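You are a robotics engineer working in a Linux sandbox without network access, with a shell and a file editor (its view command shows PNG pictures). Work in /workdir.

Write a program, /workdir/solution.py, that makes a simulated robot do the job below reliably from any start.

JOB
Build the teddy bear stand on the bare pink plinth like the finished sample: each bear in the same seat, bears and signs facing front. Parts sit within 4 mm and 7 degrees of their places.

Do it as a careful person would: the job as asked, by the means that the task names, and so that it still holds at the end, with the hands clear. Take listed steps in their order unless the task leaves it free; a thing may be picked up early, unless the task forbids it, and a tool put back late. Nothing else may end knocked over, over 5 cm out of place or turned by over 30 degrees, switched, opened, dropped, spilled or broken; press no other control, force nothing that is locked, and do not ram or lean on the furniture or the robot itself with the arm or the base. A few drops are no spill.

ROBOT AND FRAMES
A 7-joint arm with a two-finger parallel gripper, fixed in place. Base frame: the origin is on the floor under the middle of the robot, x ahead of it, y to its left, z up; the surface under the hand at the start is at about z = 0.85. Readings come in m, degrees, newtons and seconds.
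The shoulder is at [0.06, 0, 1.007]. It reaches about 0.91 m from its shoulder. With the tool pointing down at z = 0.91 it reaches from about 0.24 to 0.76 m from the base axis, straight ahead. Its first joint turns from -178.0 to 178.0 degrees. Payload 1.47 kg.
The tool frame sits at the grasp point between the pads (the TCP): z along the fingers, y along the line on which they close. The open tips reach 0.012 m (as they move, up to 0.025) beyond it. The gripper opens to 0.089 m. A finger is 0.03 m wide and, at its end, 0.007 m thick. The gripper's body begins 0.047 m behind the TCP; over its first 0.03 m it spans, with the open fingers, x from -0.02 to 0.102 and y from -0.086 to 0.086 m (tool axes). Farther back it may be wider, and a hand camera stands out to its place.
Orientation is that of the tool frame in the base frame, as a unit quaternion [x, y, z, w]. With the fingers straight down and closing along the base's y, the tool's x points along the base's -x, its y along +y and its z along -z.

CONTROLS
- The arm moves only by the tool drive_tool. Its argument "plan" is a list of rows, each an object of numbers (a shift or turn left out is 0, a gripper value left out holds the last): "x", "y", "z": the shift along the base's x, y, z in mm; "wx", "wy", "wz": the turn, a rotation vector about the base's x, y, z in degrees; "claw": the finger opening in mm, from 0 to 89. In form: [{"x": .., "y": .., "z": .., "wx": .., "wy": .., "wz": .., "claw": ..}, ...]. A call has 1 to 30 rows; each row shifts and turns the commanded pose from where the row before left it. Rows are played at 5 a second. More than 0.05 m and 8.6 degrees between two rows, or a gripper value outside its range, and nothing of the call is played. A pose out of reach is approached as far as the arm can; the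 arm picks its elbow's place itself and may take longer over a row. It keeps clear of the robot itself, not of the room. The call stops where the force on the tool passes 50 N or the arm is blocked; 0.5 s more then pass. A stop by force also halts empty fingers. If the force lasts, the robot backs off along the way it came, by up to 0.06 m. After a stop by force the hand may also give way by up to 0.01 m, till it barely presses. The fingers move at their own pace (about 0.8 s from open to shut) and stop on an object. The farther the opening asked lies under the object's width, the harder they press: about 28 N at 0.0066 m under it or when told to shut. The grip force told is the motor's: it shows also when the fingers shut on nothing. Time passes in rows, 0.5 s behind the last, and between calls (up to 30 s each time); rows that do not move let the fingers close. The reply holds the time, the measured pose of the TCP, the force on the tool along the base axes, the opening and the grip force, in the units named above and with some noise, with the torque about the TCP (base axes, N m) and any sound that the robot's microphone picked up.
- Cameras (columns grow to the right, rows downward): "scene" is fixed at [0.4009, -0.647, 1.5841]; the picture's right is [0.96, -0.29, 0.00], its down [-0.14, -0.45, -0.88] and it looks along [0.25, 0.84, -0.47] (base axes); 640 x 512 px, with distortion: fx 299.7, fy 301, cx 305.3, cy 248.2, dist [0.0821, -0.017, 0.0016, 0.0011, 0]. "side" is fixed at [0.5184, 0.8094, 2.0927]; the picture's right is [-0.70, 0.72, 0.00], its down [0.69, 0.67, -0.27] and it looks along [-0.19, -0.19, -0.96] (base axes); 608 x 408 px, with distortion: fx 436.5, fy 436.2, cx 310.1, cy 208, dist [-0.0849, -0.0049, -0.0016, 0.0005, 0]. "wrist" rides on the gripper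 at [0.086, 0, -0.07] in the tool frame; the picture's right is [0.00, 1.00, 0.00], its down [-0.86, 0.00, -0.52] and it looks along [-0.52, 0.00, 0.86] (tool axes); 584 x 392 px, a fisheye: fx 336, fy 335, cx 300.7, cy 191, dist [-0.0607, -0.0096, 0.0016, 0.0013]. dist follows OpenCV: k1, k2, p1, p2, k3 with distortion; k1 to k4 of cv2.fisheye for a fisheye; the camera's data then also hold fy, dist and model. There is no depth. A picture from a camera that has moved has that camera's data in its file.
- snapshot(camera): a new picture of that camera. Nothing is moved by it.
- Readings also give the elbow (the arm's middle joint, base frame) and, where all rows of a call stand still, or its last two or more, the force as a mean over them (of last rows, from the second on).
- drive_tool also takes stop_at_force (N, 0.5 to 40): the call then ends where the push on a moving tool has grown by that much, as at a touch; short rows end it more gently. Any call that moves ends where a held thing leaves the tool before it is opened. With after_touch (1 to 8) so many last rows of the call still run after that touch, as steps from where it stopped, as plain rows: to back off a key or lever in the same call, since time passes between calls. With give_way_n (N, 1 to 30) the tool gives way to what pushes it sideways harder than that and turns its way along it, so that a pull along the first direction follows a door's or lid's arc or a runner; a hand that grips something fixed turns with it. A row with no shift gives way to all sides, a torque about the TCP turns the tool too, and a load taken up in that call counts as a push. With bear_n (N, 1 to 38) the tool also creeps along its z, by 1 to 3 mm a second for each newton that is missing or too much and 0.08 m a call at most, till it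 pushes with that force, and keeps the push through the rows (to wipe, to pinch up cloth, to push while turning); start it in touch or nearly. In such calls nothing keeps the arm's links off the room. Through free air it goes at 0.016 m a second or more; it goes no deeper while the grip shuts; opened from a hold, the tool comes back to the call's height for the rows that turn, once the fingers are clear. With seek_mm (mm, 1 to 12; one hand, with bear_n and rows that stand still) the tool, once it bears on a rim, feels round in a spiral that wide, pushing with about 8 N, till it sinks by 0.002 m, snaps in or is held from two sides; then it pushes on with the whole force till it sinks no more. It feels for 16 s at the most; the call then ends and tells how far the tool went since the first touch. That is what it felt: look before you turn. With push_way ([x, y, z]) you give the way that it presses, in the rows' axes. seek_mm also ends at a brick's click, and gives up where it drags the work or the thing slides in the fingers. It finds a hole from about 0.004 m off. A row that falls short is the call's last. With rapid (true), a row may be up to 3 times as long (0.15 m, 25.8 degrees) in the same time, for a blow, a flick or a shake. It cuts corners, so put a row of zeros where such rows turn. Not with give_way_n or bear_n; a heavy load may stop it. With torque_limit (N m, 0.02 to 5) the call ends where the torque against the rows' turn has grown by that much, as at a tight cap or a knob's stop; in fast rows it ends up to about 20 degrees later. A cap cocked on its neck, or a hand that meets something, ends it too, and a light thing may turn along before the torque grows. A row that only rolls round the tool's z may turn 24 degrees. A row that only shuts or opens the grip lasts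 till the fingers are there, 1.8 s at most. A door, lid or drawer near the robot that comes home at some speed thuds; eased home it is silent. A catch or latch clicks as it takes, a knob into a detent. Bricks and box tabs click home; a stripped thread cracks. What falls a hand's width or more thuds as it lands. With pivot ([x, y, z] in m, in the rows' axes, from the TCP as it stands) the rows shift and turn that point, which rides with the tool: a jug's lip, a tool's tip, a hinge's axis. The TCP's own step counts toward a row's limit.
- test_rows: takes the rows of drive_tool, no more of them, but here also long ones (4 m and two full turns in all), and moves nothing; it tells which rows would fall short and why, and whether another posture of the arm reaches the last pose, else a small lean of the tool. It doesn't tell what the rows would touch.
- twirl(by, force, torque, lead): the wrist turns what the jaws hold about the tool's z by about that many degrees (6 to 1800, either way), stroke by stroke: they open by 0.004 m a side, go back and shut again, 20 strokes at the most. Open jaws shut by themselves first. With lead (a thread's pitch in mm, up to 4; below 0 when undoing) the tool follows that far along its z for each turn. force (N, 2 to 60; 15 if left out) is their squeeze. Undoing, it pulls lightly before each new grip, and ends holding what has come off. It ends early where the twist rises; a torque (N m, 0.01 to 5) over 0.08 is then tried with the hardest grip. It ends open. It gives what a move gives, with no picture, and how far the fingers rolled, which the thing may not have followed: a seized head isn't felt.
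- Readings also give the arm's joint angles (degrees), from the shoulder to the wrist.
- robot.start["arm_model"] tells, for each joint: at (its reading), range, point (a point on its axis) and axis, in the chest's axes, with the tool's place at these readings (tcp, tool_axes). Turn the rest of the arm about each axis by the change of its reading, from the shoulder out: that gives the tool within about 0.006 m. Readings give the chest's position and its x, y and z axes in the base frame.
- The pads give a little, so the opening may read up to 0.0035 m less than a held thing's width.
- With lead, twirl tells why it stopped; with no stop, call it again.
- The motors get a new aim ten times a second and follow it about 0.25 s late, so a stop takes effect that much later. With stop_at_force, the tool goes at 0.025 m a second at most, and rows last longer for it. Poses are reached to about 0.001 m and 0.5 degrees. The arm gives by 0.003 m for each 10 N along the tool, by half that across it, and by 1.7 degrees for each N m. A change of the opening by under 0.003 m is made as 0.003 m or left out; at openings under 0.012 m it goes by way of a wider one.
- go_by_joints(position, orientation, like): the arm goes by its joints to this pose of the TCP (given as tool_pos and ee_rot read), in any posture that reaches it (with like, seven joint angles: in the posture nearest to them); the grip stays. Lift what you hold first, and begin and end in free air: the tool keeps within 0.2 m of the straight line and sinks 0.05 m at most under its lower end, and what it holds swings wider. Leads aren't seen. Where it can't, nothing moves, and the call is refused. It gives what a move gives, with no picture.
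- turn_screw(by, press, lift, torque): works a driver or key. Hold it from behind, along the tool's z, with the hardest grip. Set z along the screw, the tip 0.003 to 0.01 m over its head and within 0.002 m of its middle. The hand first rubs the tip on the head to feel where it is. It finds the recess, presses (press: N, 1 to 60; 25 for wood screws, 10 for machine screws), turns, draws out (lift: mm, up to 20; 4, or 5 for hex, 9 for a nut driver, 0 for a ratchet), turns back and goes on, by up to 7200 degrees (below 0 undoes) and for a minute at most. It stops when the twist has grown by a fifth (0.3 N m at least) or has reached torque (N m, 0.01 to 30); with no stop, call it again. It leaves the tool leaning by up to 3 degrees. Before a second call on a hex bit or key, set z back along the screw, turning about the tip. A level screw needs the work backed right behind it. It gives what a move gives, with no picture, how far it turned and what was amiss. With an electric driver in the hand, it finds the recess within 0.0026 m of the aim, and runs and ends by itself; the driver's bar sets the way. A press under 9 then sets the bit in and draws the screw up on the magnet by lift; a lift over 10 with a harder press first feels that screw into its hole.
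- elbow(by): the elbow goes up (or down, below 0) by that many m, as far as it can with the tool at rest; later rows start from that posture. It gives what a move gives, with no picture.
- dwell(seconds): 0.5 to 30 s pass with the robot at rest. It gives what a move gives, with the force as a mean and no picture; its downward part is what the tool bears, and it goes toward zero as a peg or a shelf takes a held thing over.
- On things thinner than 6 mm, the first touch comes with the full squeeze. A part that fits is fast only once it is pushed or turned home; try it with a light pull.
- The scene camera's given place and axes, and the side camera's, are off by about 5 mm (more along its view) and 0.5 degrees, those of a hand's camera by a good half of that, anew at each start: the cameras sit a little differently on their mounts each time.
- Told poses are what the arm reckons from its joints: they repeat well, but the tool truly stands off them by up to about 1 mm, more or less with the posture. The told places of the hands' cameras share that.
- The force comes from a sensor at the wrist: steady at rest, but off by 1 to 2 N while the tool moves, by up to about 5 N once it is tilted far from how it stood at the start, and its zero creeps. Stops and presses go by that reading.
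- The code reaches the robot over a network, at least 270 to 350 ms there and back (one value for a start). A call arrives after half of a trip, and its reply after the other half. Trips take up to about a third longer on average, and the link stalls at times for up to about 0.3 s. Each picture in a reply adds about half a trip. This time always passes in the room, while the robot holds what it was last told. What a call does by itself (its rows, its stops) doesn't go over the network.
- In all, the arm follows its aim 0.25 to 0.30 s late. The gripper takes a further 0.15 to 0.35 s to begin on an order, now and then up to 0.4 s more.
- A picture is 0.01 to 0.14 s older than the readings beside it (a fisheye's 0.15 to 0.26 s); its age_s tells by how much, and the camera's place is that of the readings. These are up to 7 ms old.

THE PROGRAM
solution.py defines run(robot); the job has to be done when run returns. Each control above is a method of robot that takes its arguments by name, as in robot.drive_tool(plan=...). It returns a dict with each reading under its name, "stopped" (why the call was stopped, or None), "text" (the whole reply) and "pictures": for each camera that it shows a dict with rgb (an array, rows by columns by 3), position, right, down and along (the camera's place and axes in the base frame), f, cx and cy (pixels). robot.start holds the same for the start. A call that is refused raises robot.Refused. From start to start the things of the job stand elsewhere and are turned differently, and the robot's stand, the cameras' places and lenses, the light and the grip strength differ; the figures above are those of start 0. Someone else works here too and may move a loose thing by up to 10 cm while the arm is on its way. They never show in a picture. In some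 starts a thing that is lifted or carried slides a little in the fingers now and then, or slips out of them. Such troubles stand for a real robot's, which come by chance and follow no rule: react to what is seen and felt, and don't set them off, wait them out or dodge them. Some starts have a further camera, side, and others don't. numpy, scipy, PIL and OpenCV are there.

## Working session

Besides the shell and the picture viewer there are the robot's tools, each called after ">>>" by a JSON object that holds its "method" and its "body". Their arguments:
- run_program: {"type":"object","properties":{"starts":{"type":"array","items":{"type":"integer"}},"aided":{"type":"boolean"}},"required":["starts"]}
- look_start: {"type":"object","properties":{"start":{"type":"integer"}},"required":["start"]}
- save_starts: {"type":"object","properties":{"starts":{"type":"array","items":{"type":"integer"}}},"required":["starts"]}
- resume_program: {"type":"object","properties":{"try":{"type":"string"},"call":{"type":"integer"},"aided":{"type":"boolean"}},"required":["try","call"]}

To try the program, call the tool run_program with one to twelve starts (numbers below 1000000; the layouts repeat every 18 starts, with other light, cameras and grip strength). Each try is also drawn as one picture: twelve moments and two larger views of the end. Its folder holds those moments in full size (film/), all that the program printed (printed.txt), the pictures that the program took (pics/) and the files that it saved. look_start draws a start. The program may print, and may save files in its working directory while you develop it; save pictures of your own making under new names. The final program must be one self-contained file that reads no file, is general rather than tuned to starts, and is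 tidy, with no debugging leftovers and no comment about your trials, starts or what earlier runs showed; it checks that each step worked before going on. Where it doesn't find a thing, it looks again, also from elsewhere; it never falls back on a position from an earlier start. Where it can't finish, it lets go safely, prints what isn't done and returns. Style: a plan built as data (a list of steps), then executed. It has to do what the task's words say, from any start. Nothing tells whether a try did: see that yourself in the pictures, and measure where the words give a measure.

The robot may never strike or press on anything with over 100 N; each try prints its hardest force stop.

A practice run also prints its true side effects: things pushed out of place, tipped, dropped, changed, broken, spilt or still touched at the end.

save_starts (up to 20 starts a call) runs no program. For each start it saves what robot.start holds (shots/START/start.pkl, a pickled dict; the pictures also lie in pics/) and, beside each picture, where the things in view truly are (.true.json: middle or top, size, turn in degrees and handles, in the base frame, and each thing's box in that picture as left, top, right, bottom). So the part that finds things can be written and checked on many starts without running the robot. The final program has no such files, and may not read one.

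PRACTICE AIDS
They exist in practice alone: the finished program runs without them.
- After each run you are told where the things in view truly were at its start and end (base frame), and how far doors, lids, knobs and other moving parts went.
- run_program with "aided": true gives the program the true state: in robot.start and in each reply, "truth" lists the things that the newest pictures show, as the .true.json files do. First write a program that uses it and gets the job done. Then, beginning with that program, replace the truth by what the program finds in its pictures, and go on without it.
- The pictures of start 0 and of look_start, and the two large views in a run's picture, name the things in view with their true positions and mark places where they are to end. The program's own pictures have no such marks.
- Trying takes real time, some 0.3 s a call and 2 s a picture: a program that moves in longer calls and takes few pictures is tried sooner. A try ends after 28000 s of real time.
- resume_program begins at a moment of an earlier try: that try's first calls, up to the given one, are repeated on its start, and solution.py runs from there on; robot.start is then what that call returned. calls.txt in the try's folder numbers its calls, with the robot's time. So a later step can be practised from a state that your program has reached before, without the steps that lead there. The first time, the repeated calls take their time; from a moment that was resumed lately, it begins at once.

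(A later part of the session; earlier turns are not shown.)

```bash
cd /workdir && cat src/d_scene.py
```

```text
# ---------------------------------------------------------------- what stands where

@dataclass(eq=False)
class Thing:
    name: str
    kind: Kind
    pose: np.ndarray = None  # None while it is lost or in the hand
    last: np.ndarray = None  # its pose when it was lost
    first: np.ndarray = None  # its pose at the start
    met: bool = True  # whether it has ever been found; if not, it is part of the clutter

    @property
    def middle(self):
        return apply(self.last if self.pose is None else self.pose, self.kind.middle)

    def lose(self, last):
        self.pose, self.last = None, last


@dataclass(eq=False)
class Sighting:
    pose: np.ndarray
    colour: float  # the resemblance
    outline: float  # the share of the outline that lies on edges

    @property
    def merit(self):
        return self.outline + self.colour / 2

    @property
    def possible(self):
        return self.colour > 0 and self.outline > 0.3 and self.colour + self.outline > 0.57

    @property
    def likely(self):
        return (self.colour > 0.15 and self.outline > 0.38 and self.merit > 0.55) or (self.colour > 0 and self.outline > 0.7)

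    @property
    def good(self):
        return self.likely and self.merit > 0.66

    @property
    def certain(self):
        return self.colour > 0.2 and self.merit > 0.8


def best_of(sightings):
    return max(sightings, key=lambda seen: seen.merit, default=Sighting(None, 0, 0))


def best_views(point, views, count=3):
    """The views that show this point best: near, central and not behind the fingers."""
    around = point + lattice(*[[-0.025, 0, 0.025]] * 3)

    def cost(view):
        aside = np.linalg.norm(view.project(point) - view.camera.middle) / 400
        return np.linalg.norm(point - view.eye) * (1 + aside ** 2) + 1 - view.shows(around).mean()
    return sorted((view for view in views if view.shows(point)), key=cost)[:count]


def judge(kind, pose, views, slack=RESTING, hiding=None, about=None):
    """Fits a thing to the pictures from this pose on."""
    pose, outline = fit(kind.shape, pose, views, slack, about, hiding)
    return Sighting(pose, match(kind.shape, [pose], views, hiding=hiding)[1], outline)


def sight(kind, poses, views, radius, hiding=None):
    """Looks for a thing within the radius of one of these poses."""
    pose, colour = match(kind.shape, poses, views, slides(radius, 5))
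    if colour < 0.1:
        return Sighting(pose, colour, 0)
    pose, _ = match(kind.shape, turns(pose, (0, -5, 5)), views, slides(radius / 5, 3))
    return judge(kind, pose, views, hiding=hiding)


def sight_fallen(kind, point, floor, views, hiding=None):
    """Looks for a thing that lies in any way on this floor, or leans there, with its patch near the point."""
    shifts, guesses = slides(max(1.5 * kind.patch[1], 0.8 * kind.shape.half[0].max()), 5), []
    for rest in kind.rests:
        poses = [shifted(pose, np.r_[(point - apply(pose, kind.patch[0] * UP))[:2], floor])
                 for pose in turns(rest, range(0, 360, 15))]
        guesses += [match(kind.shape, half, views, shifts) for half in (poses[:12], poses[12:])]
    guesses.sort(key=lambda guess: -guess[1])
    sightings = []
    for pose, colour in guesses[:6]:
        if colour < max(0.1, guesses[0][1] - 0.2):
            break
        for angle in (14, 10, 7, 4):
            poses = [pivoted(pose, apply(pose, kind.middle), angle * DEG * axis)
                     for axis in (0 * UP, *np.eye(3), *-np.eye(3))]
            pose, _ = match(kind.shape, poses, views, lattice(*[[-0.5, 0, 0.5]] * 3) * angle * MM)
        pose = judge(kind, pose, views, FREE, hiding).pose
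        sightings.append(judge(kind, pose, views, FREE, hiding))
    return best_of(sightings)


def lettered_side(pose, views):
    """A sign's pose with its front on the side that bears the lettering."""
    points = apply(pose, lattice(np.linspace(-14, 14, 15), [0], np.linspace(128, 148, 11)) * MM)
    vote = 0
    for view in views:
        facing = -unit(view.eye - points.mean(0)) @ pose[:3, 1]
        if view.shows(points).all():
            tones = view.pick(view.rgb, view.project(points))[:, 1] / view.white[1]
            vote += facing ** 3 * (min(tones.std(), 0.12) - 0.06)
    return pose if vote >= 0 else pose @ spot(yaw=180)


def read_sample(pose, views, kinds, places):
    """Which of these kinds the sample has at each of these places, and the least lead over another reading."""
    scores = np.zeros((len(places), len(kinds)))
    for i, place in enumerate(places):
        for j, kind in enumerate(kinds.values()):
            seeing = best_views(apply(pose @ place, kind.patch[0] * UP), views)
            scores[i, j] = match(kind.shape, [pose @ place], seeing, slides(3 * MM, 1))[1] if seeing else 0
    rows, chosen = linear_sum_assignment(-scores)
    kept = scores[rows, chosen]
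    swapped = scores[:, chosen] + scores[:, chosen].T - kept - kept[:, None]
    return [list(kinds)[j] for j in chosen], -swapped[np.triu_indices(len(places), 1)].max()


class Scene:
    """The things of the job, and the room that everything else on the table takes up."""

    def __init__(self):
        self.plinth, self.sample, self.holder = Thing('plinth', PLINTH), Thing('sample', SAMPLE), Thing('holder', HOLDER)
        kinds = {**{name: kind for name, (kind, _) in FRAME.items()}, **SIGNS, **BEARS}
        self.parts = {name: Thing(name, kind) for name, kind in kinds.items()}
        self.things = [self.plinth, self.sample, self.holder, *self.parts.values()]
        self.clutter = np.zeros((0, 3))  # points on whatever else stands on the table
        self.bare = np.zeros((0, 3))  # points of the table where something can be set down

    def others(self, *but):
        return [other for other in self.things if other not in but and other.pose is not None]

    def hiding(self, thing, pose):
        """The known things near this pose, as something that can only hide the thing."""
        near = [other.kind.shape.at(other.pose) for other in self.others(thing)
                if np.linalg.norm(other.middle - pose[:3, 3]) < 0.22]
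        return joined(near).blank() if near else None

    def taken(self, thing, pose):
        """Whether the thing, at this pose, would lie within the table or another thing."""
        bulk, bulks = thing.kind.bulk.at(pose), [other.kind.bulk.at(other.pose) for other in self.others(thing)]
        return apply(pose, thing.kind.skin)[:, 2].min() < TABLE - 8 * MM or any(
            min(other.distance(bulk.centre).min(), bulk.distance(other.centre).min()) < -3 * MM for other in bulks)

    def seeing(self, thing, point, views):
        """The best views of the thing at this point, but for those in which clutter would hide it."""
        def clear(way, offsets=self.clutter - point):
            along = np.clip(offsets @ way / (way @ way), 0, 1)
            return np.linalg.norm(offsets - along[:, None] * way, axis=1).min(initial=1) > 8 * MM
        return best_views(point, [view for view in views if not thing.met or clear(view.eye - point)])

    def floor(self, point):
        """The height of the level top under this point."""
        tops = [other.kind.bulk.at(other.pose) for other in self.others()
                if not other.kind.holds and other is not self.sample]
        return max([TABLE] + [2 - top.cast(np.r_[point[:2], 2], -UP[None])[1][0] for top in tops])

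    def exposed(self, thing, view):
        """The share of the thing that neither the fingers nor known things hide in this view."""
        points, hiding = apply(thing.pose, thing.kind.skin[::5]), self.hiding(thing, thing.pose)
        return np.mean(view.shows(points) & (hiding is None or hiding.cast(view.eye, points - view.eye)[1] > 0.99))

    def on_plinth(self, point):
        x, y, _ = apply(inv(self.plinth.pose), point)
        return (np.abs([x, y]) < PLINTH.bulk.half[0, :2]).all()

    def move_plinth(self, pose):
        change = pose @ inv(self.plinth.pose)
        for thing in [other for other in self.others() if self.on_plinth(other.middle)]:
            thing.pose = trued(change @ thing.pose)

    def examine(self, thing, point, views, fallen):
        """The best sighting of the thing with its patch near this point, where no known thing is."""
        kind, (height, size) = thing.kind, thing.kind.patch
        pose, seeing = frame(origin=(*point[:2], max(TABLE, point[2] - height))), self.seeing(thing, point, views)
        if not seeing:
            return best_of([])
        hiding = self.hiding(thing, pose)
        radius = max(1.4 * size, 0.8 * kind.shape.half[0, 0])
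        sightings = [sight(kind, turns(pose, range(0, 360 // kind.sides, 15)), seeing, radius, hiding)]
        if fallen and point[2] < self.floor(point) + 0.08:
            sightings.append(sight_fallen(kind, point, self.floor(point), seeing, hiding))
        seen = best_of(seen for seen in sightings if seen.outline and not self.taken(thing, seen.pose))
        if seen.outline:
            count = min(len(seeing), len(self.seeing(thing, apply(seen.pose, height * UP), views)))
            seen.outline = min(seen.outline, 0.4 * count)
        if kind.lettered and seen.outline:
            seen.pose = lettered_side(seen.pose, views)
        print('   ', thing.name, point.round(3), round(seen.colour, 2), round(seen.outline, 2), seen.outline and round(np.arccos(seen.pose[2, 2] * .999999) / DEG))  #D
        return seen

    def patches(self, thing, height, views):
        """The patches of the thing's paint at this height that are within reach and on no known thing."""
        points = blobs(thing.kind.shape.paint[0], height, thing.kind.patch[1], views)
        radius = np.hypot(points[:, 0], points[:, 1])
        points = points[(radius > 0.3) & (radius < 0.9)]
        for other in self.others(thing):
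            points = points[other.kind.bulk.at(other.pose).distance(points) > 0]
        return list(points)

    def leads(self, thing, views, fallen=False):
        """Sightings of the thing, standing on the table or else fallen anywhere; the best first."""
        kind, sightings = thing.kind, []
        points = [] if fallen else self.patches(thing, TABLE + kind.foot + kind.patch[0], views)[:15]
        if fallen:
            lying = 1.5 * min(apply(rest, kind.middle)[2] for rest in kind.rests)
            for floor in {round(top / 0.005) * 0.005 for top in [TABLE] + [self.floor(o.middle) for o in self.others()]}:
                for height in {lying, kind.patch[0], kind.patch[0] - kind.sunk * (floor > TABLE + MM)}:
                    points += [np.r_[point[:2], self.floor(point) + height]
                               for point in [thing.middle] + self.patches(thing, floor + height, views)[:10]
                               if abs(self.floor(point) - floor) < 0.005]
            points.sort(key=lambda point: np.linalg.norm((point - thing.middle)[:2]))
        for point in points:
            if any(seen.good and kind.bulk.at(seen.pose).distance(point[None])[0] < 0.01 for seen in sightings):
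                continue
            sightings.append(self.examine(thing, point, views, fallen))
            if sightings[-1].certain:
                break
        return sorted((seen for seen in sightings if seen.merit > 0.35), key=lambda seen: -seen.merit)

    def carve(self, views):
        """Takes as clutter all room over the table through which no picture shows table, floor or a known thing."""
        cell = 0.01
        line, heights = np.arange(-1.1, 1.1, cell), TABLE + np.arange(0.015, 0.3, cell)
        points = lattice(line, line, heights)
        radius = np.hypot(points[:, 0], points[:, 1])
        left, seen = np.flatnonzero((radius > 0.3) & (radius < 1.05)), np.zeros(len(points), np.uint8)
        for view in views:
            depth = self.free_depth(view)
            pixels = view.project(points[left])
            shown = view.pick(view.open, pixels)
            seen[left] += shown
            left = left[~shown | (np.linalg.norm(points[left] - view.eye, axis=1) > view.pick(depth, pixels))]
        solid = np.zeros(len(points), bool)
        solid[left] = seen[left] > 1
        solid = ndimage.binary_opening(solid.reshape(len(line), len(line), -1), np.ones((2, 2, 2)))
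        solid &= ndimage.binary_dilation(solid[..., :4].any(2))[..., None]
        solid = ndimage.binary_propagation(solid & (heights == heights[0]), mask=solid)
        self.clutter = points[(solid & ~ndimage.binary_erosion(solid)).ravel()]

        ground = lattice(line, line, [TABLE])
        bare = chart('table', ground, views) > 0.3
        for part in self.others():
            if part.kind.grips:
                bare |= part.kind.bulk.at(part.pose).distance(ground) < 0.02
        bare = ndimage.binary_erosion(ndimage.binary_closing(bare.reshape(len(line), -1)), iterations=3)
        self.bare = ground[bare.ravel()]

    def free_depth(self, view):
        """For each pixel, how far from the camera there is surely nothing unknown."""
        def areas(mask, gaps, least):
            mask = cv2.morphologyEx(mask.astype(np.uint8), cv2.MORPH_OPEN, np.ones((3, 3)))
            mask = cv2.morphologyEx(mask, cv2.MORPH_CLOSE, np.ones((gaps, gaps)))
            return cv2.morphologyEx(mask, cv2.MORPH_OPEN, np.ones((least, least)))
        bare = areas((view.like('table') > 0.6) | (view.rgb.min(2) > 248), 5, 7) | areas(view.like('floor') > 0.6, 9, 45)
        depth = cv2.dilate(bare, np.ones((3, 3))).astype(np.float32) * 9
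        for thing in self.others():
            bulk = thing.kind.bulk.at(thing.pose)
            bulk.half = bulk.half + 4 * MM
            for i, centre in enumerate(bulk.centre):
                outline = cv2.convexHull(view.project(bulk.part(i).skin(0.03)).astype(np.int32))
                inside = cv2.fillConvexPoly(np.zeros_like(bare), outline, 1) > 0
                depth[inside] = np.maximum(depth[inside], np.linalg.norm(centre - view.eye) + np.linalg.norm(bulk.half[i]))
        return depth

    def obstacles(self, *but):
        return np.vstack([self.clutter] + [apply(other.pose, other.kind.skin) for other in self.others(*but)])
```

```bash
cd /workdir && cat src/e_motion.py src/y_debug.py
```

```text
# ---------------------------------------------------------------- reach and room

class Trouble(Exception):
    """A move or a check did not go as it should."""


class Arm:
    """The arm's kinematics, with the elbow up."""
    MAST = np.array([-0.13, 0.17])  # the post on the robot's own stand

    def __init__(self, start):
        model, chest = start['arm_model'], frame(np.array(start['chest axes']).T, start['chest position'])
        self.zero, self.range = np.array(model['at']) * DEG, np.array(model['range']) * DEG
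        self.points, self.axes = apply(chest, np.array(model['point'])), unit(model['axis'] @ chest[:3, :3].T)
        self.tool = chest @ frame(Rotation.from_matrix(np.array(model['tool_axes']).T).as_matrix(), model['tcp'])
        self.shoulder = self.points[0] * [1, 1, 0]

    def polar(self, pose):
        """The pose's bearing, radius and height, and how far its camera is turned from straight outwards."""
        x, y, z = pose[:3, 3] - self.shoulder
        bearing, side = np.arctan2(y, x), np.arctan2(pose[0, 1], -pose[1, 1])
        return np.array([bearing, np.hypot(x, y), z, (side - bearing + np.pi) % (2 * np.pi) - np.pi])

    def point(self, bearing, radius, height):
        return self.shoulder + [radius * np.cos(bearing), radius * np.sin(bearing), height]

    def forward(self, joints):
        moved, points, axes = np.eye(4), [], []
        for point, axis, angle in zip(self.points, self.axes, joints - self.zero):
            points.append(apply(moved, point))
            axes.append(moved[:3, :3] @ axis)
            turn = rot(axis * angle)
            moved = moved @ frame(turn, point - turn @ point)
        tool = moved @ self.tool
        return tool, np.array(points), np.array(axes)

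    def joints(self, pose):
        """Joint angles that reach the pose with room to spare, or None."""
        bearing, _, _, roll = self.polar(pose)
        joints = np.array([bearing, 0.3, 0, 1.5, 0, 1.3, -roll])
        for _ in range(25):
            tool, points, axes = self.forward(joints)
            miss = np.r_[pose[:3, 3] - tool[:3, 3], 0.3 * rotvec(pose[:3, :3] @ tool[:3, :3].T)]
            if np.linalg.norm(miss) < 0.5 * MM:
                spare = np.minimum(joints - self.range[:, 0], self.range[:, 1] - joints) / DEG
                from_mast = np.linalg.norm(np.linspace(points[3], points[5], 8)[:, :2] - self.MAST, axis=1).min()
                return joints if spare.min() > 18 and joints[3] < 143 * DEG and from_mast > 0.12 else None
            jacobian = np.vstack([np.cross(axes, tool[:3, 3] - points).T, 0.3 * axes.T])
            jacobian[:, 2] = 0
            change = jacobian.T @ np.linalg.solve(jacobian @ jacobian.T + 1e-4 * np.eye(6), miss)
            joints += change * min(1, 0.5 / np.abs(change).max())
        return None

    def reaches(self, *poses):
        return all(self.joints(pose) is not None for pose in poses)

    def raised(self, pose, height, pull=0):
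        """The pose at this height or its own, drawn in by the pull and as far as its reach needs; or None."""
        bearing, radius, own, _ = self.polar(pose)
        for inwards in np.arange(pull, 0.3, 0.015):
            high = frame(pose[:3, :3], self.point(bearing, radius - inwards, max(own, height)))
            if self.reaches(high):
                return high
        return None

    def sweep(self, start, end):
        """Poses on an arc round the shoulder that turn the hand within the range of its last joint."""
        a, b = self.polar(start), self.polar(end)
        turn = (b - a) @ [1, 0, 0, 1]
        distance, angle = gap(start, end)
        if angle < 20:
            turn = 0
        tilt = rotvec(start[:3, :3].T @ rot(-turn * UP) @ end[:3, :3])
        count = int(max(distance / 0.025, (abs(turn) + np.linalg.norm(tilt)) / DEG / 7)) + 1
        return [frame(rot(turn * t * UP) @ start[:3, :3] @ rot(tilt * t), self.point(*(a + (b - a) * t)[:3]))
                for t in np.linspace(0, 1, count + 1)[1:]]


APPROACH = 0.06  # the straight way in to a part


def backed(pose, by):
    return shifted(pose, -by * pose[:3, 2])


def lowest(body, pose):
    return apply(pose, body.corners())[..., 2].min()


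@dataclass(eq=False)
class Move:
    thing: Thing
    grip: Grip
    place: np.ndarray


class Room:
    """Finds grips and routes that keep the hand, and what it holds, clear of the scene."""
    LEVEL = -np.cos(66 * DEG)  # how far the fingers may lean, as the upward part of their direction

    def __init__(self, arm, scene, *but):
        self.arm, self.points, self.bare = arm, np.asfortranarray(scene.obstacles(*but)), scene.bare
        lost = any(thing.pose is None and thing not in but for thing in scene.things)
        self.headroom = 0.21 if lost else 0.09  # over the table, for loose things that are not where they were seen

    def clearance(self, body, poses):
        """The least distance, up to 0.03 m, between the scene and this body or the wrist at these poses."""
        corners = body.corners().reshape(-1, 3)
        least, low, high = 0.03, corners.min(0) - 0.03, corners.max(0) + 0.03
        for pose in poses:
            local = (pose[:3, :3].T @ (self.points - pose[:3, 3]).T).T
            local = local[((local > low) & (local < high)).all(1)]
            back = unit((self.arm.shoulder - pose[:3, 3]) * [1, 1, 0])
            wrist = pose[:3, 3] - 0.25 * pose[:3, 2] + 0.076 * unit(back - pose[:3, 2] * (back @ pose[:3, 2]))
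            tall = self.points[self.points[:, 2] > wrist[2] - 0.09]
            along = np.clip((tall - wrist) @ back, 0, 0.15)
            least = min(least, body.distance(local).min(initial=1), lowest(PALM, pose) - TABLE - 4 * MM,
                        np.linalg.norm(tall - wrist - along[:, None] * back, axis=1).min(initial=1) - 0.055)
        return least

    def way_out(self, pose, body):
        """The pose itself or, if something hangs over the body there, the one beside it from which it can best rise."""
        def room(aside):
            beside = shifted(pose, aside)
            way = [shifted(pose, aside / 2)] + [shifted(beside, height * UP) for height in np.arange(0, 0.13, 0.02)]
            return self.clearance(body, way) - 0.04 * np.linalg.norm(aside) if self.arm.reaches(beside) else -1
        if room(0 * UP) > min(3 * MM, self.clearance(body, [pose]) - MM):
            return pose
        return shifted(pose, max((by * euler(z=angle)[0] for by in (0, 0.02, 0.05) for angle in range(0, 360, 30)), key=room))

    def route(self, here, there, body):
        """Up, across and down, as low as leaves room to spare."""
        best, best_cost = None, np.inf
        start, end = self.way_out(here, body), self.way_out(there, body)
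        tight = min(0.01, self.clearance(body, [here, start, end, there]) - MM)
        floor = TABLE + (self.headroom if np.linalg.norm((there - here)[:2, 3]) > 0.02 else 0)
        floor += max(pose[2, 3] - lowest(body, pose) for pose in (start, end))
        level = max(floor, min(start[2, 3], end[2, 3]))
        for cost, rise, pull in sorted((rise + 1.5 * pull, rise, pull)
                                       for rise in np.arange(0, 0.3, 0.015) for pull in (0, 0.05, 0.1)):
            if cost >= best_cost:
                break
            first, last = (self.arm.raised(pose, level + rise, pull) for pose in (start, end))
            if first is None or last is None:
                continue
            up, across, down = self.arm.sweep(start, first), self.arm.sweep(first, last), self.arm.sweep(last, end)
            room, legs = self.clearance(body, [first] + across), self.clearance(body, up + down)
            cost += 15 * max(0, 0.018 - room) + 30 * max(0, tight - legs) + (min(room, legs) < min(tight, 2 * MM))
            if cost < best_cost and self.arm.reaches(*across[::2]):
                best, best_cost = up + across + down, cost
        print('    route', round(best_cost, 3), best and round(max(p[2, 3] for p in best), 3), round(tight, 4), start is here, end is there)  #D
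        if best_cost >= 1:
            raise Trouble('there is no clear way')
        return [start, *best, there]

    def spread(self, grip, poses):
        """The opening that leaves most room round the part and the fingers at these poses, and that room."""
        options = []
        for side in (8 * MM, 4.5 * MM):
            opening = min(grip.width + 2 * side, 0.088)
            room = self.clearance(PALM + fingers(opening), poses)
            options.append((min(room, 1.5 * side), opening))
            if room > 1.5 * side:
                break
        return max(options)[::-1]

    def room_for(self, grip, poses):
        """The room round the fingers at these poses; none if they are too low, too far turned or out of reach."""
        usable = (poses[0][2, 2] < self.LEVEL and abs(self.arm.polar(poses[0])[3]) < 150 * DEG
                  and lowest(fingers(grip.width), poses[0]) > TABLE + 0.5 * MM)
        return self.spread(grip, poses)[1] if usable and self.arm.reaches(poses[0], poses[-1]) else 0

    def room_to_take(self, kind, grip, pose):
        take = pose @ grip.pose
        return self.room_for(grip, [take, backed(take, 0.025), shifted(take, kind.lift), backed(take, APPROACH)])

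    def room_to_put(self, kind, grip, pose):
        return self.room_for(grip, [pose @ grip.pose, shifted(pose @ grip.pose, kind.lift)])

    def choose(self, thing, ways, places, goals, least, tried):
        """The best move, with this much room, to one of the places; or None. Tool poses like those tried come later.

        If there are goals, one grip has to lead on from the place to one of them.
        """
        options, kind = [], thing.kind
        for grip, (i, place) in itertools.product(ways, enumerate(places)):
            take, put = thing.pose @ grip.pose, place @ grip.pose
            if max(take[2, 2], put[2, 2]) < self.LEVEL:
                rolls = np.array([self.arm.polar(take)[3], self.arm.polar(put)[3]]) / np.pi
                leans = (np.arcsin([take[2, 0], put[2, 0]]) / DEG - 8) / 45
                cost = grip.cost + 0.5 * (leans @ leans + rolls @ rolls) + 0.3 * np.ptp(rolls)
                cost += sum(1.5 * np.exp(-np.square(np.divide(gap(take, old), (0.03, 25))).sum()) for old in tried)
                options.append((cost + 2 * gap(thing.pose, place)[0], grip, i))
        onward = kind.grips_at(places[0]) if options else []
        at_take = functools.cache(lambda grip: self.room_to_take(kind, grip, thing.pose))
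        serves = functools.cache(lambda grip: any(self.room_to_put(kind, grip, goal) > least + MM for goal in goals))
        leads_on = functools.cache(lambda i: not goals or any(
            serves(grip) and self.room_to_take(kind, grip, places[i]) > least + MM for grip in onward))
        best, best_cost = None, np.inf
        for cost, grip, i in sorted(options, key=lambda option: option[0]):
            if cost >= best_cost:
                break
            if at_take(grip) > least:
                rooms = np.array([at_take(grip), self.room_to_put(kind, grip, places[i])])
                cost += (((0.012 - rooms) / 0.009) ** 2).sum() * 2
                if rooms.min() > least and cost < best_cost and leads_on(i):
                    best, best_cost = Move(thing, grip, places[i]), cost
                    best.room = rooms.min()  #D
                    note = rooms  #D
        if best:  #D
            print('    grip', thing.name, round(best_cost, 2), note.round(4), 'lean', [round(np.arcsin((p @ best.grip.pose)[2, 0]) / DEG) for p in (thing.pose, best.place)], 'w', round(best.grip.width, 4), 'roll', [round(self.arm.polar(p @ best.grip.pose)[3] / DEG) for p in (thing.pose, best.place)], best.place[:3, 3].round(3), upright(best.place))  #D
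        return best

    def free_places(self, kind, lie):
        """Poses in which a part can be set down, lying as given, on the freest spots of the table."""
        bulk, near = kind.bulk.at(lie), cKDTree(self.points[:, :2])
        spots = self.bare[np.abs(np.linalg.norm((self.bare - self.arm.shoulder)[:, :2], axis=1) - 0.55) < 0.14]
        table, places = cKDTree(self.bare[:, :2]), []
        inland = table.query_ball_point(spots[:, :2], 0.05, return_length=True) / 75
        free = np.minimum(near.query(spots[:, :2])[0], 0.1) * np.minimum(inland, 1)
        for _ in range(8):
            if not free.size or free.max() < 0.015:
                break
            middle = spots[free.argmax()]
            free[np.linalg.norm(spots - middle, axis=1) < 0.07] = 0
            for turn in turns(frame(origin=middle), range(0, 360, 30)):
                under = apply(turn, bulk.skin(0.01))[:, :2]
                if near.query(under)[0].min() > 0.015 and table.query(under)[0].max() < 0.05:
                    places.append(turn @ lie)
        return places




import pickle, sys, traceback, time as _time
class Logged:
    NAMES = {'plinth': 'bear stand plinth', 'sample': 'finished sample', 'holder': 'post holder', 'left post': 'short post', 'right post': 'short post'}
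    def __init__(s, robot):
        s.robot, s.start, s.Refused, s.log, s.truth, s.n = robot, robot.start, robot.Refused, [('start', {}, s.pack(robot.start))], robot.start.get('truth'), 0
    def pack(s, r):
        r = dict(r); r['pictures'] = {k: {**p, 'rgb': cv2.imencode('.png', p['rgb'])[1]} for k, p in (r.get('pictures') or {}).items() if k == 'wrist'}
        return r
    def __getattr__(s, name):
        def call(**kw):
            if s.log[-1][2].get('clock', 0) - s.start['clock'] > MODE.get('cap', 2400): raise SystemExit('cap')
            r = getattr(s.robot, name)(**kw); s.log.append((name, kw, s.pack(r)))
            if name == 'snapshot':
                s.truth = r.get('truth'); print('  [pic %d call %d]' % (s.n, len(s.log) - 1)); s.n += 1
            if r.get('stopped'): print('  [call %d stopped: %s]' % (len(s.log) - 1, r['stopped'][:45]))
            snd = [l for l in r['text'].split('\n') if 'sound' in l or 'heard' in l]
            if snd: print('  [call %d %s]' % (len(s.log) - 1, snd))
            return r
        return call
    def off(s, thing, pose):
        name = s.NAMES.get(thing.name, 'pocket bear' if 'bear' in thing.name else thing.name)
        c = thing.kind.bulk.at(pose).corners().reshape(-1, 3); c = apply(pose, np.array([0, 0, thing.kind.bulk.corners()[..., 2].max() / 2]))
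        ts = [t for t in s.truth or [] if t['name'] == name]
        if not ts: return ''
        t = min(ts, key=lambda t: np.linalg.norm(c - t['centre'])); sym = 360 / thing.kind.sides
        return 'TRUE off %s yaw %.1f tilt %s' % (((c - t['centre']) / MM).round(1), (np.arctan2(pose[1, 0], pose[0, 0]) / DEG - t.get('yaw', 0) + sym / 2) % sym - sym / 2, t.get('tilt'))
    def __enter__(s):
        s.out = sys.stdout; sys.stdout = open('debug.txt', 'w', buffering=1); s.t = _time.process_time()
    def __exit__(s, kind, err, tb):
        if err: traceback.print_exception(err, file=sys.stdout)
        sys.stdout = s.out; print(open('debug.txt').read().strip().split('\n')[-1][:200]); pickle.dump(s.log, open('log.pkl', 'wb'))
        print('cpu', round(_time.process_time() - s.t), 'pics', s.n, repr(err))
        return True

MODE = {}
def debug_run(robot):
    robot = Logged(robot); S = []
    class B(Builder):
        def next_move(b):
            S.append(dict(step=None, call=len(robot.log) - 1, poses={t.name: (t.pose, t.last) for t in b.scene.things}, clutter=b.scene.clutter, bare=b.scene.bare,
                          mount=b.camera.mount, tool=b.tool, plan=[(p.part, p.place, p.needs, p.after) for p in b.plan]))
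            pickle.dump(S, open('states.pkl', 'wb'))
            if MODE.get('survey'):
                for t in b.scene.things: print(t.name, t.pose is not None)
                raise SystemExit
            return super().next_move()
        def go(b, pose, **k):
            name = b.held and b.held.thing.name
            if name in drops and np.linalg.norm((pose - b.tool)[:2, 3]) > 0.05:
                drops.remove(name); path = b.room().route(b.tool, pose, b.body())
                first = next(i for i, p in enumerate(path) if np.linalg.norm((p - b.tool)[:2, 3]) > 0.02)
                n = first + int(rng.random() ** 2 * MODE.get('far', 1) * (len(path) - first)); print('INJECT drop', name, n, len(path))
                b.move(path[:n + 1]); b.claw(min(.089, b.reading['opening'] + .012)); b.robot.dwell(seconds=1); raise Trouble('the held thing left the tool')
            return super().go(pose, **k)
    rng = np.random.default_rng(int(robot.start['pictures']['wrist']['rgb'].sum()) + MODE.get('salt', 0))
    drops = [str(rng.choice(group)) for group in MODE.get('drop', [])]
    with robot:
        B(robot).run()
```

```bash
cd /workdir && sed -n 1,360p src/f_builder.py
```

```text
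# ---------------------------------------------------------------- moving and looking

@dataclass(eq=False)
class Hold:
    thing: Thing
    grip: Grip
    origin: np.ndarray  # where the part was taken from
    seat: np.ndarray  # its pose in the tool frame, as it was taken or last slid
    pose: np.ndarray  # the same, as the pictures since then refine it
    views: list = field(default_factory=list)

    FIRM = np.array([1.5 * MM, 0.5 * MM, 0.3 * MM, 0.3 * DEG, 0.3 * DEG, 0.4 * DEG])
    LOOSE = np.array([5 * MM, 1 * MM, 5 * MM, 1.5 * DEG, 5 * DEG, 1.5 * DEG])

    def pads(self, view):
        return view.tool @ frame(origin=(0, 0, fingertip(self.grip.width) - PAD))

    def refine(self, view):
        """Fits the part to this picture and to the last two that have another background."""
        self.views = [old for old in self.views if gap(old.tool, view.tool)[0] > 8 * MM][-2:] + [view]
        views = [old.beside(view) for old in self.views]
        self.pose = inv(view.tool) @ fit(self.thing.kind.shape, view.tool @ self.seat, views, self.FIRM, self.pads(view))[0]

    def slid(self, views):
        """The part's pose in the tool frame if a slide fits these pictures clearly better than none; else None."""
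        kind, tool, pads = self.thing.kind, views[0].tool, self.pads(views[0])
        pose, views = tool @ self.pose, [view.beside(views[0]) for view in views]
        seen, guesses = judge(kind, pose, views, self.FIRM, about=pads), [pose]
        if seen.outline < 0.7:
            line = np.arange(-12, 13, 3) * MM
            for angles in np.arange(-28, 29, 4).reshape(-1, 3):
                poses = [pivoted(pose, pads[:3, 3], angle * DEG * pads[:3, 1]) for angle in angles]
                guesses.append(match(kind.shape, poses, views, lattice(line, [0], line) @ tool[:3, :3].T)[0])
        slid = best_of(judge(kind, guess, views, self.LOOSE, about=pads) for guess in guesses)
        risen = max(0, (apply(slid.pose, kind.middle) - apply(pose, kind.middle))[2])
        doubt = 0.12 + min(0.2, 0.05 * risen / MM) + 0.008 * gap(slid.pose, pose)[1]
        print('    held%d %.2f %.2f | %.2f %.2f' % (len(views), seen.colour, seen.outline, slid.colour, slid.outline), end=' ')  #D
        return inv(tool) @ slid.pose if slid.likely and slid.merit > seen.merit + doubt / np.sqrt(len(views)) else None


class Mover:
    """Drives the arm and the fingers."""
    SAFE = TABLE + 0.28  # for the TCP over everything

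    def __init__(self, robot):
        self.robot, self.reading, self.tool = robot, robot.start, tool_pose(robot.start)
        self.arm, self.scene, self.held = Arm(robot.start), Scene(), None

    def room(self, *but):
        return Room(self.arm, self.scene, *but, self.held and self.held.thing)

    def follow(self, poses, step=0.045, claw=None, **guard):
        """Drives the tool through the poses and rests there. Gives why it was stopped, or None."""
        rows, last = [], self.tool
        for pose in poses:
            shift, turn = pose[:3, 3] - last[:3, 3], rotvec(pose[:3, :3] @ last[:3, :3].T) / DEG
            count = int(np.ceil(max(np.linalg.norm(shift) / step, np.linalg.norm(turn) / 8) - 1e-3))
            rows += [dict(zip(('x', 'y', 'z', 'wx', 'wy', 'wz'), np.round(np.r_[shift / MM, turn] / count, 3)))
                     for _ in range(count)]
            last = pose if count else last
        rows.append({'x': 0})
        if claw is not None:
            rows = [{**row, 'claw': claw / MM} for row in rows]
        for batch in np.array_split(rows, (len(rows) + 29) // 30):
            self.reading = self.robot.drive_tool(plan=list(batch), **guard)
            if self.reading['stopped']:
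                break
        reached = tool_pose(self.reading)
        distance, angle = gap(reached, last)
        self.tool = trued(last) if distance < 1.5 * MM and angle < 1 and not self.reading['stopped'] else reached
        return self.reading['stopped'] or ('the arm fell short' if distance > 6 * MM or angle > 3 else None)

    def move(self, poses, **options):
        stopped = self.follow(poses, **options)
        if stopped:
            raise Trouble(stopped)

    def claw(self, opening):
        self.reading = self.robot.drive_tool(plan=[{'claw': opening / MM}])

    def holding(self):
        return self.held is not None and self.reading['opening'] > 1.5 * MM

    def check_grip(self):
        if not self.holding() or self.reading['opening'] < self.held.grip.width / 2:
            raise Trouble(f'the {self.held.thing.name} has slipped')

    def body(self):
        hand = PALM + fingers(self.reading['opening'])
        return hand + self.held.thing.kind.bulk.at(self.held.pose) if self.held else hand

    def go(self, pose, **options):
        """Takes the hand to the pose by a clear route."""
        self.move(self.room().route(self.tool, pose, self.body()), **options)

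    def above(self, pose):
        """A pose within reach high over this one; if need be the hand leans less there."""
        lean = unit(np.cross(pose[:3, 2], -UP)) * np.arccos(min(1, -pose[2, 2]))
        highs = (self.arm.raised(pivoted(pose, pose[:3, 3], share * lean), self.SAFE) for share in (0, 0.3, 0.6, 1))
        return next((high for high in highs if high is not None), shifted(pose, (self.SAFE - pose[2, 3]) * UP))

    def rise(self):
        if self.tool[2, 3] < self.SAFE - 0.015:
            try:
                self.go(self.above(self.tool))
            except Trouble:
                self.follow([shifted(self.tool, (self.SAFE - self.tool[2, 3]) * UP)], stop_at_force=10)

    def jump(self, pose):
        """Goes to the pose by the joints, with the elbow up. Gives whether the robot found a way."""
        joints = self.arm.joints(pose)
        if joints is None:
            return False
        try:
            self.reading = self.robot.go_by_joints(position=list(pose[:3, 3]), like=list(joints / DEG),
                                                   orientation=list(Rotation.from_matrix(pose[:3, :3]).as_quat()))
        except self.robot.Refused:
            print('    refused', pose[:3, 3].round(3), (joints / DEG).round(), self.reading['joint angles'])  #D
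            return False
        self.tool = tool_pose(self.reading)
        if self.reading['stopped']:
            raise Trouble(self.reading['stopped'])
        self.follow([])
        return True

    def fly(self, pose):
        """Takes the hand to a pose high over everything; if need be by way of one halfway there."""
        self.rise()
        bearing = np.clip((self.arm.polar(self.tool)[0] + self.arm.polar(pose)[0]) / 2, -80 * DEG, 80 * DEG)
        halfway = frame(hand_axes(bearing / DEG, 0), self.arm.point(bearing, 0.4, self.SAFE + 0.05))
        if not (self.jump(pose) or (self.jump(halfway) and self.jump(pose))):
            raise Trouble('the arm cannot get there')


class Lookout(Mover):
    """Keeps the scene up to date with the wrist camera."""
    SETTLED = np.array([1.5 * MM, 1.5 * MM, 0.5 * MM, 0.1 * DEG, 0.1 * DEG, 0.5 * DEG])

    def __init__(self, robot):
        super().__init__(robot)
        self.camera = Camera(robot.start['pictures']['wrist'])
        self.survey = []  # the overviews from before the work begins

    def look(self):
        view = View(self.camera, self.robot.snapshot(camera='wrist')['pictures']['wrist'], self.reading)
        self.tool = shifted(view.tool, 0.6 * (self.tool - view.tool)[:3, 3])
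        return view

    def look_at(self, target, ways):
        """Pictures of the target from high up, as near as can be to each (distance, turn from its bearing, slant)."""
        bearing, views = self.arm.polar(frame(origin=target))[0] / DEG, []
        aim = apply(self.camera.seat, np.array([0, -0.08, 1.0])) - self.camera.seat[:3, 3]
        options = lattice(np.arange(-0.08, 0.25, 0.04), np.arange(-60, 61, 15), np.arange(-36, 60, 6))
        for way in ways:
            for distance, turn, slant in way + options[np.argsort(np.linalg.norm(options / [0.08, 30, 15], axis=1))]:
                axes = hand_axes(bearing + turn, slant + 27)
                pose = frame(axes, target - axes @ (self.camera.seat[:3, 3] + distance * aim))
                if pose[2, 3] > self.SAFE - 0.01 and self.arm.reaches(pose):
                    with contextlib.suppress(Trouble):
                        self.fly(pose)
                        views.append(self.look())
                    break
        return views

    def look_round(self, target):
        return self.look_at(target, [(0.36, -70, -28), (0.36, 0, 32), (0.36, 70, -28)])

    def sweep(self, bearings):
        """Pictures of the table at these bearings, by turns of its near and of its far part."""
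        ways = itertools.cycle([(0.58, (0.46, 0, 20)), (0.68, (0.42, 0, -3))])
        return [view for bearing, (radius, way) in zip(bearings, ways)
                for view in self.look_at(self.arm.point(bearing * DEG, radius, TABLE), [way])]

    @property
    def bearing(self):
        return self.arm.polar(frame(origin=self.scene.plinth.middle))[0] / DEG

    def find_plinth(self):
        """Finds the plinth, and from it how the camera sits on its mount."""
        plinth, first = self.scene.plinth, self.arm.polar(self.tool)[0] / DEG
        View(self.camera, self.robot.start['pictures']['wrist'], self.robot.start)
        self.claw(0.089)
        for aside in (0, 30, -30, 60, -60, 90, -90, 120, -120):
            seen = best_of(self.scene.leads(plinth, self.sweep([np.clip(first + aside, -120, 120)])))
            if seen.colour < 0.3:
                continue
            views = self.look_at(seen.pose[:3, 3], [(0.38, -80, -20), (0.38, 0, 0), (0.38, 80, -20)])
            seen = sight(PLINTH, turns(seen.pose, range(0, 360, 10)), views, 0.03) if views else best_of([])
            if seen.colour > 0.4:
                pose, outline = fit(PLINTH.shape, seen.pose, views, reaches=(10, 6, 4, 3, 2, 2), mount=True)
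                print('plinth', pose[:3, 3], outline, self.camera.mount[:3, 3] / MM)  #D
                if outline > 0.65:
                    plinth.pose, self.survey = pose, views
                    return
                self.camera.mount = np.eye(4)
        raise Trouble('the plinth was not found')

    def study_sample(self, point):
        """Which bear has which seat and which sign which socket, if the sample stands near this point; else None."""
        pose, views = frame(origin=(*point[:2], TABLE)), []
        for way in ((0.42, 0, 35), (0.42, 35, 25), (0.42, -35, 45)):
            views += self.look_at(pose[:3, 3] + 0.08 * UP, [way])
            seen = sight(SAMPLE, turns(pose, range(0, 360, 20)), views, 0.15) if views else best_of([])
            if seen.likely:
                pose = seen.pose
                seated, lead = read_sample(pose, views, BEARS, SEATS)
                posted, sign_lead = read_sample(pose, views, SIGNS, SIGN_SOCKETS)
                print('sample', [n[:3] for n in seated + posted], np.round([lead, sign_lead, seen.colour, seen.outline], 2))  #D
                if min(lead, sign_lead) > 0.25:
                    self.scene.sample.pose = pose
                    self.survey += views
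                    return seated, posted
        return None

    def find_sample(self):
        for aside in (0, 55, -55, 90, -90):
            if aside:
                far = self.arm.point(np.clip(self.bearing + aside, -120, 120) * DEG, 0.85, TABLE)
                self.survey += self.look_at(far, [(0.55, 0, 40)])
            for point in blobs('plinth', TABLE + SAMPLE.patch[0], SAMPLE.patch[1], self.survey)[:3]:
                layout = np.linalg.norm(point - self.scene.plinth.middle) > 0.18 and self.study_sample(point)
                if layout:
                    return layout
        raise Trouble('the sample could not be read')

    def take_stock(self):
        """Finds all things and maps the table. Gives the sample's bears and signs."""
        self.find_plinth()
        self.survey += self.sweep(self.bearing + np.arange(-60, 61, 15))
        layout = self.find_sample()
        things = sorted(self.scene.things, key=lambda thing: (bool(thing.kind.grips), -thing.kind.middle[2]))
        for sure in (True, False):
            for thing in things:
                if thing.pose is None:
                    leads = self.scene.leads(thing, self.survey)
                    seen = best_of(leads) if sure else self.follow_up(thing, leads, self.survey, fallen=False)
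                    thing.lose(self.scene.plinth.pose)
                    thing.met = seen.certain if sure else seen.likely
                    if thing.met:
                        thing.pose = thing.first = seen.pose
        self.scene.carve(self.survey)
        return layout

    def follow_up(self, thing, leads, views, fallen):
        """The best sighting after a closer look at the doubtful leads. The new pictures are added to the views."""
        sightings = []
        for seen in leads[:3]:
            if seen.merit + 0.2 < best_of(sightings).merit:
                break
            if not seen.certain:
                point = apply(seen.pose, thing.kind.patch[0] * UP)
                close = self.look_round(point)
                views += close
                again = self.scene.examine(thing, point, close, fallen)
                seen = best_of([seen, again]) if again.outline > 0.3 and gap(seen.pose, again.pose)[0] < 0.01 else again
            sightings.append(seen)
            if seen.certain:
                break
        return best_of(sightings)

    def search(self, thing, views):
        """Looks for a lost thing in these pictures, then round its last place, then over the whole table."""
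        seen = best_of([])
        for more in (list, lambda: self.look_round(thing.middle), lambda: self.sweep(self.bearing + np.arange(-60, 61, 15))):
            views = views + more()
            if views:
                leads = self.scene.leads(thing, views, fallen=bool(thing.kind.grips))
                seen = best_of([seen, self.follow_up(thing, leads, views, fallen=bool(thing.kind.grips))])
            if seen.good:
                break
        if seen.likely:
            thing.pose, thing.met = seen.pose, True
            self.scene.clutter = self.scene.clutter[thing.kind.bulk.at(seen.pose).distance(self.scene.clutter) > 0.015]
            print('    found', thing.name, round(seen.colour, 2), round(seen.outline, 2), self.robot.off(thing, seen.pose))  #D

    def check(self, thing, views):
        """Whether the pictures show the thing about where it was; if so, it is there from now on."""
        kind, hiding, standing = thing.kind, self.scene.hiding(thing, thing.pose), upright(thing.pose)
        sides, about = 2 if kind.lettered else kind.sides, frame(origin=thing.middle)
        seen = judge(kind, thing.pose, views, RESTING if standing else LYING, hiding, about)
        moved = sight(kind, turns(thing.pose, range(0, 360 // sides, 15) if standing else (0, -10, 10)), views, 0.015, hiding)
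        if moved.merit > seen.merit + 0.05:
            seen = moved
            seen.pose = min(kind.alike(seen.pose, sides), key=lambda pose: gap(pose, thing.pose)[1])
        print('    check', thing.name, round(seen.colour, 2), round(seen.outline, 2), 'moved %.1f mm %.1f deg' % tuple(np.array(gap(seen.pose, thing.pose)) * [1000, 1]), self.robot.off(thing, seen.pose))  #D
        unmoved = np.less(gap(seen.pose, thing.pose), (2 * MM, 3)).all() and seen.possible
        if seen.likely or unmoved:
            thing.pose = seen.pose
        return seen.likely or unmoved

    def check_plinth(self, views):
        """Whether the pictures show the plinth where it was; if clearly so, its pose is taken from them."""
        plinth = self.scene.plinth
        hiding = self.scene.hiding(plinth, plinth.pose)
        if self.held:
            carried = self.held.thing.kind.shape.at(self.tool @ self.held.pose).blank()
            hiding = hiding + carried if hiding else carried
        pose, outline = fit(PLINTH.shape, plinth.pose, views, self.SETTLED, hiding=hiding, reaches=(4, 3, 2, 2))
        print('    plinth', round(outline, 2), ((pose - plinth.pose)[:3, 3] / MM).round(1), round(gap(pose, plinth.pose)[1], 2))  #D
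        if outline > 0.7:
            self.scene.move_plinth(pose)
        return outline > 0.45

    def refind_plinth(self, views):
        """Looks for the plinth round its last place."""
        plinth = self.scene.plinth
        seen = sight(PLINTH, turns(plinth.pose, range(-90, 91, 10)), views, 0.12)
        pose, outline = fit(PLINTH.shape, seen.pose, views, hiding=self.scene.hiding(plinth, seen.pose))
        print('    plinth again', round(seen.colour, 2), round(outline, 2), gap(pose, plinth.pose))  #D
        if outline > 0.55:
            self.scene.move_plinth(pose)

    def check_held(self, view):
        """Finds how the part sits in the fingers. A slide counts if a picture from higher up bears it out."""
        held, here = self.held, self.tool
        if held.slid([view]) is not None:
            self.follow([shifted(here, 0.02 * UP)])
            views = [view, self.look()]
            self.move([here])
            if (seat := held.slid(views)) is not None:
                held.seat, held.views = seat, views
                print('SLID', end=' ')  #D
        held.refine(view)
        change = inv(held.pads(view)) @ view.tool @ held.pose @ held.grip.pose @ inv(view.tool) @ held.pads(view)  #D
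        print((change[:3, 3] / MM).round(1), (rotvec(change[:3, :3]) / DEG).round(1), self.robot.off(held.thing, view.tool @ held.pose))  #D

    def missed(self, thing, views):
        """Whether the pictures have a good view of the thing's place and do not show it there."""
        seeing = [view for view in best_views(thing.middle, views) if self.scene.exposed(thing, view) > 0.4]
        return len(seeing) > 1 and not self.check(thing, seeing)

    def audit(self, point, spared):
        """Looks round this point, checks all parts near it but the spared, and searches for what is lost."""
        views = self.look_round(point)
        if views and np.linalg.norm(self.scene.plinth.middle - point) < 0.2 and not self.check_plinth(views):
            self.refind_plinth(views)
        parts = [part for name, part in self.scene.parts.items() if name not in spared]
        lost = [part for part in parts if part.pose is None]
        missed = [part for part in parts
                  if part not in lost and np.linalg.norm(part.middle - point) < 0.2 and self.missed(part, views)]
        for part in missed:
            part.lose(part.pose)
        for part in lost + missed:
            if part in missed:
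                part.pose = part.last
                if not self.missed(part, views):
                    continue
                part.lose(part.last)
            self.search(part, views if np.linalg.norm(part.middle - point) < 0.12 else [])


# ---------------------------------------------------------------- the job

@dataclass
class Step:
    part: str
    place: np.ndarray  # on the plinth
    needs: tuple = ()  # the parts that bear it
    after: tuple = ()  # the parts that it would be in the way of
```

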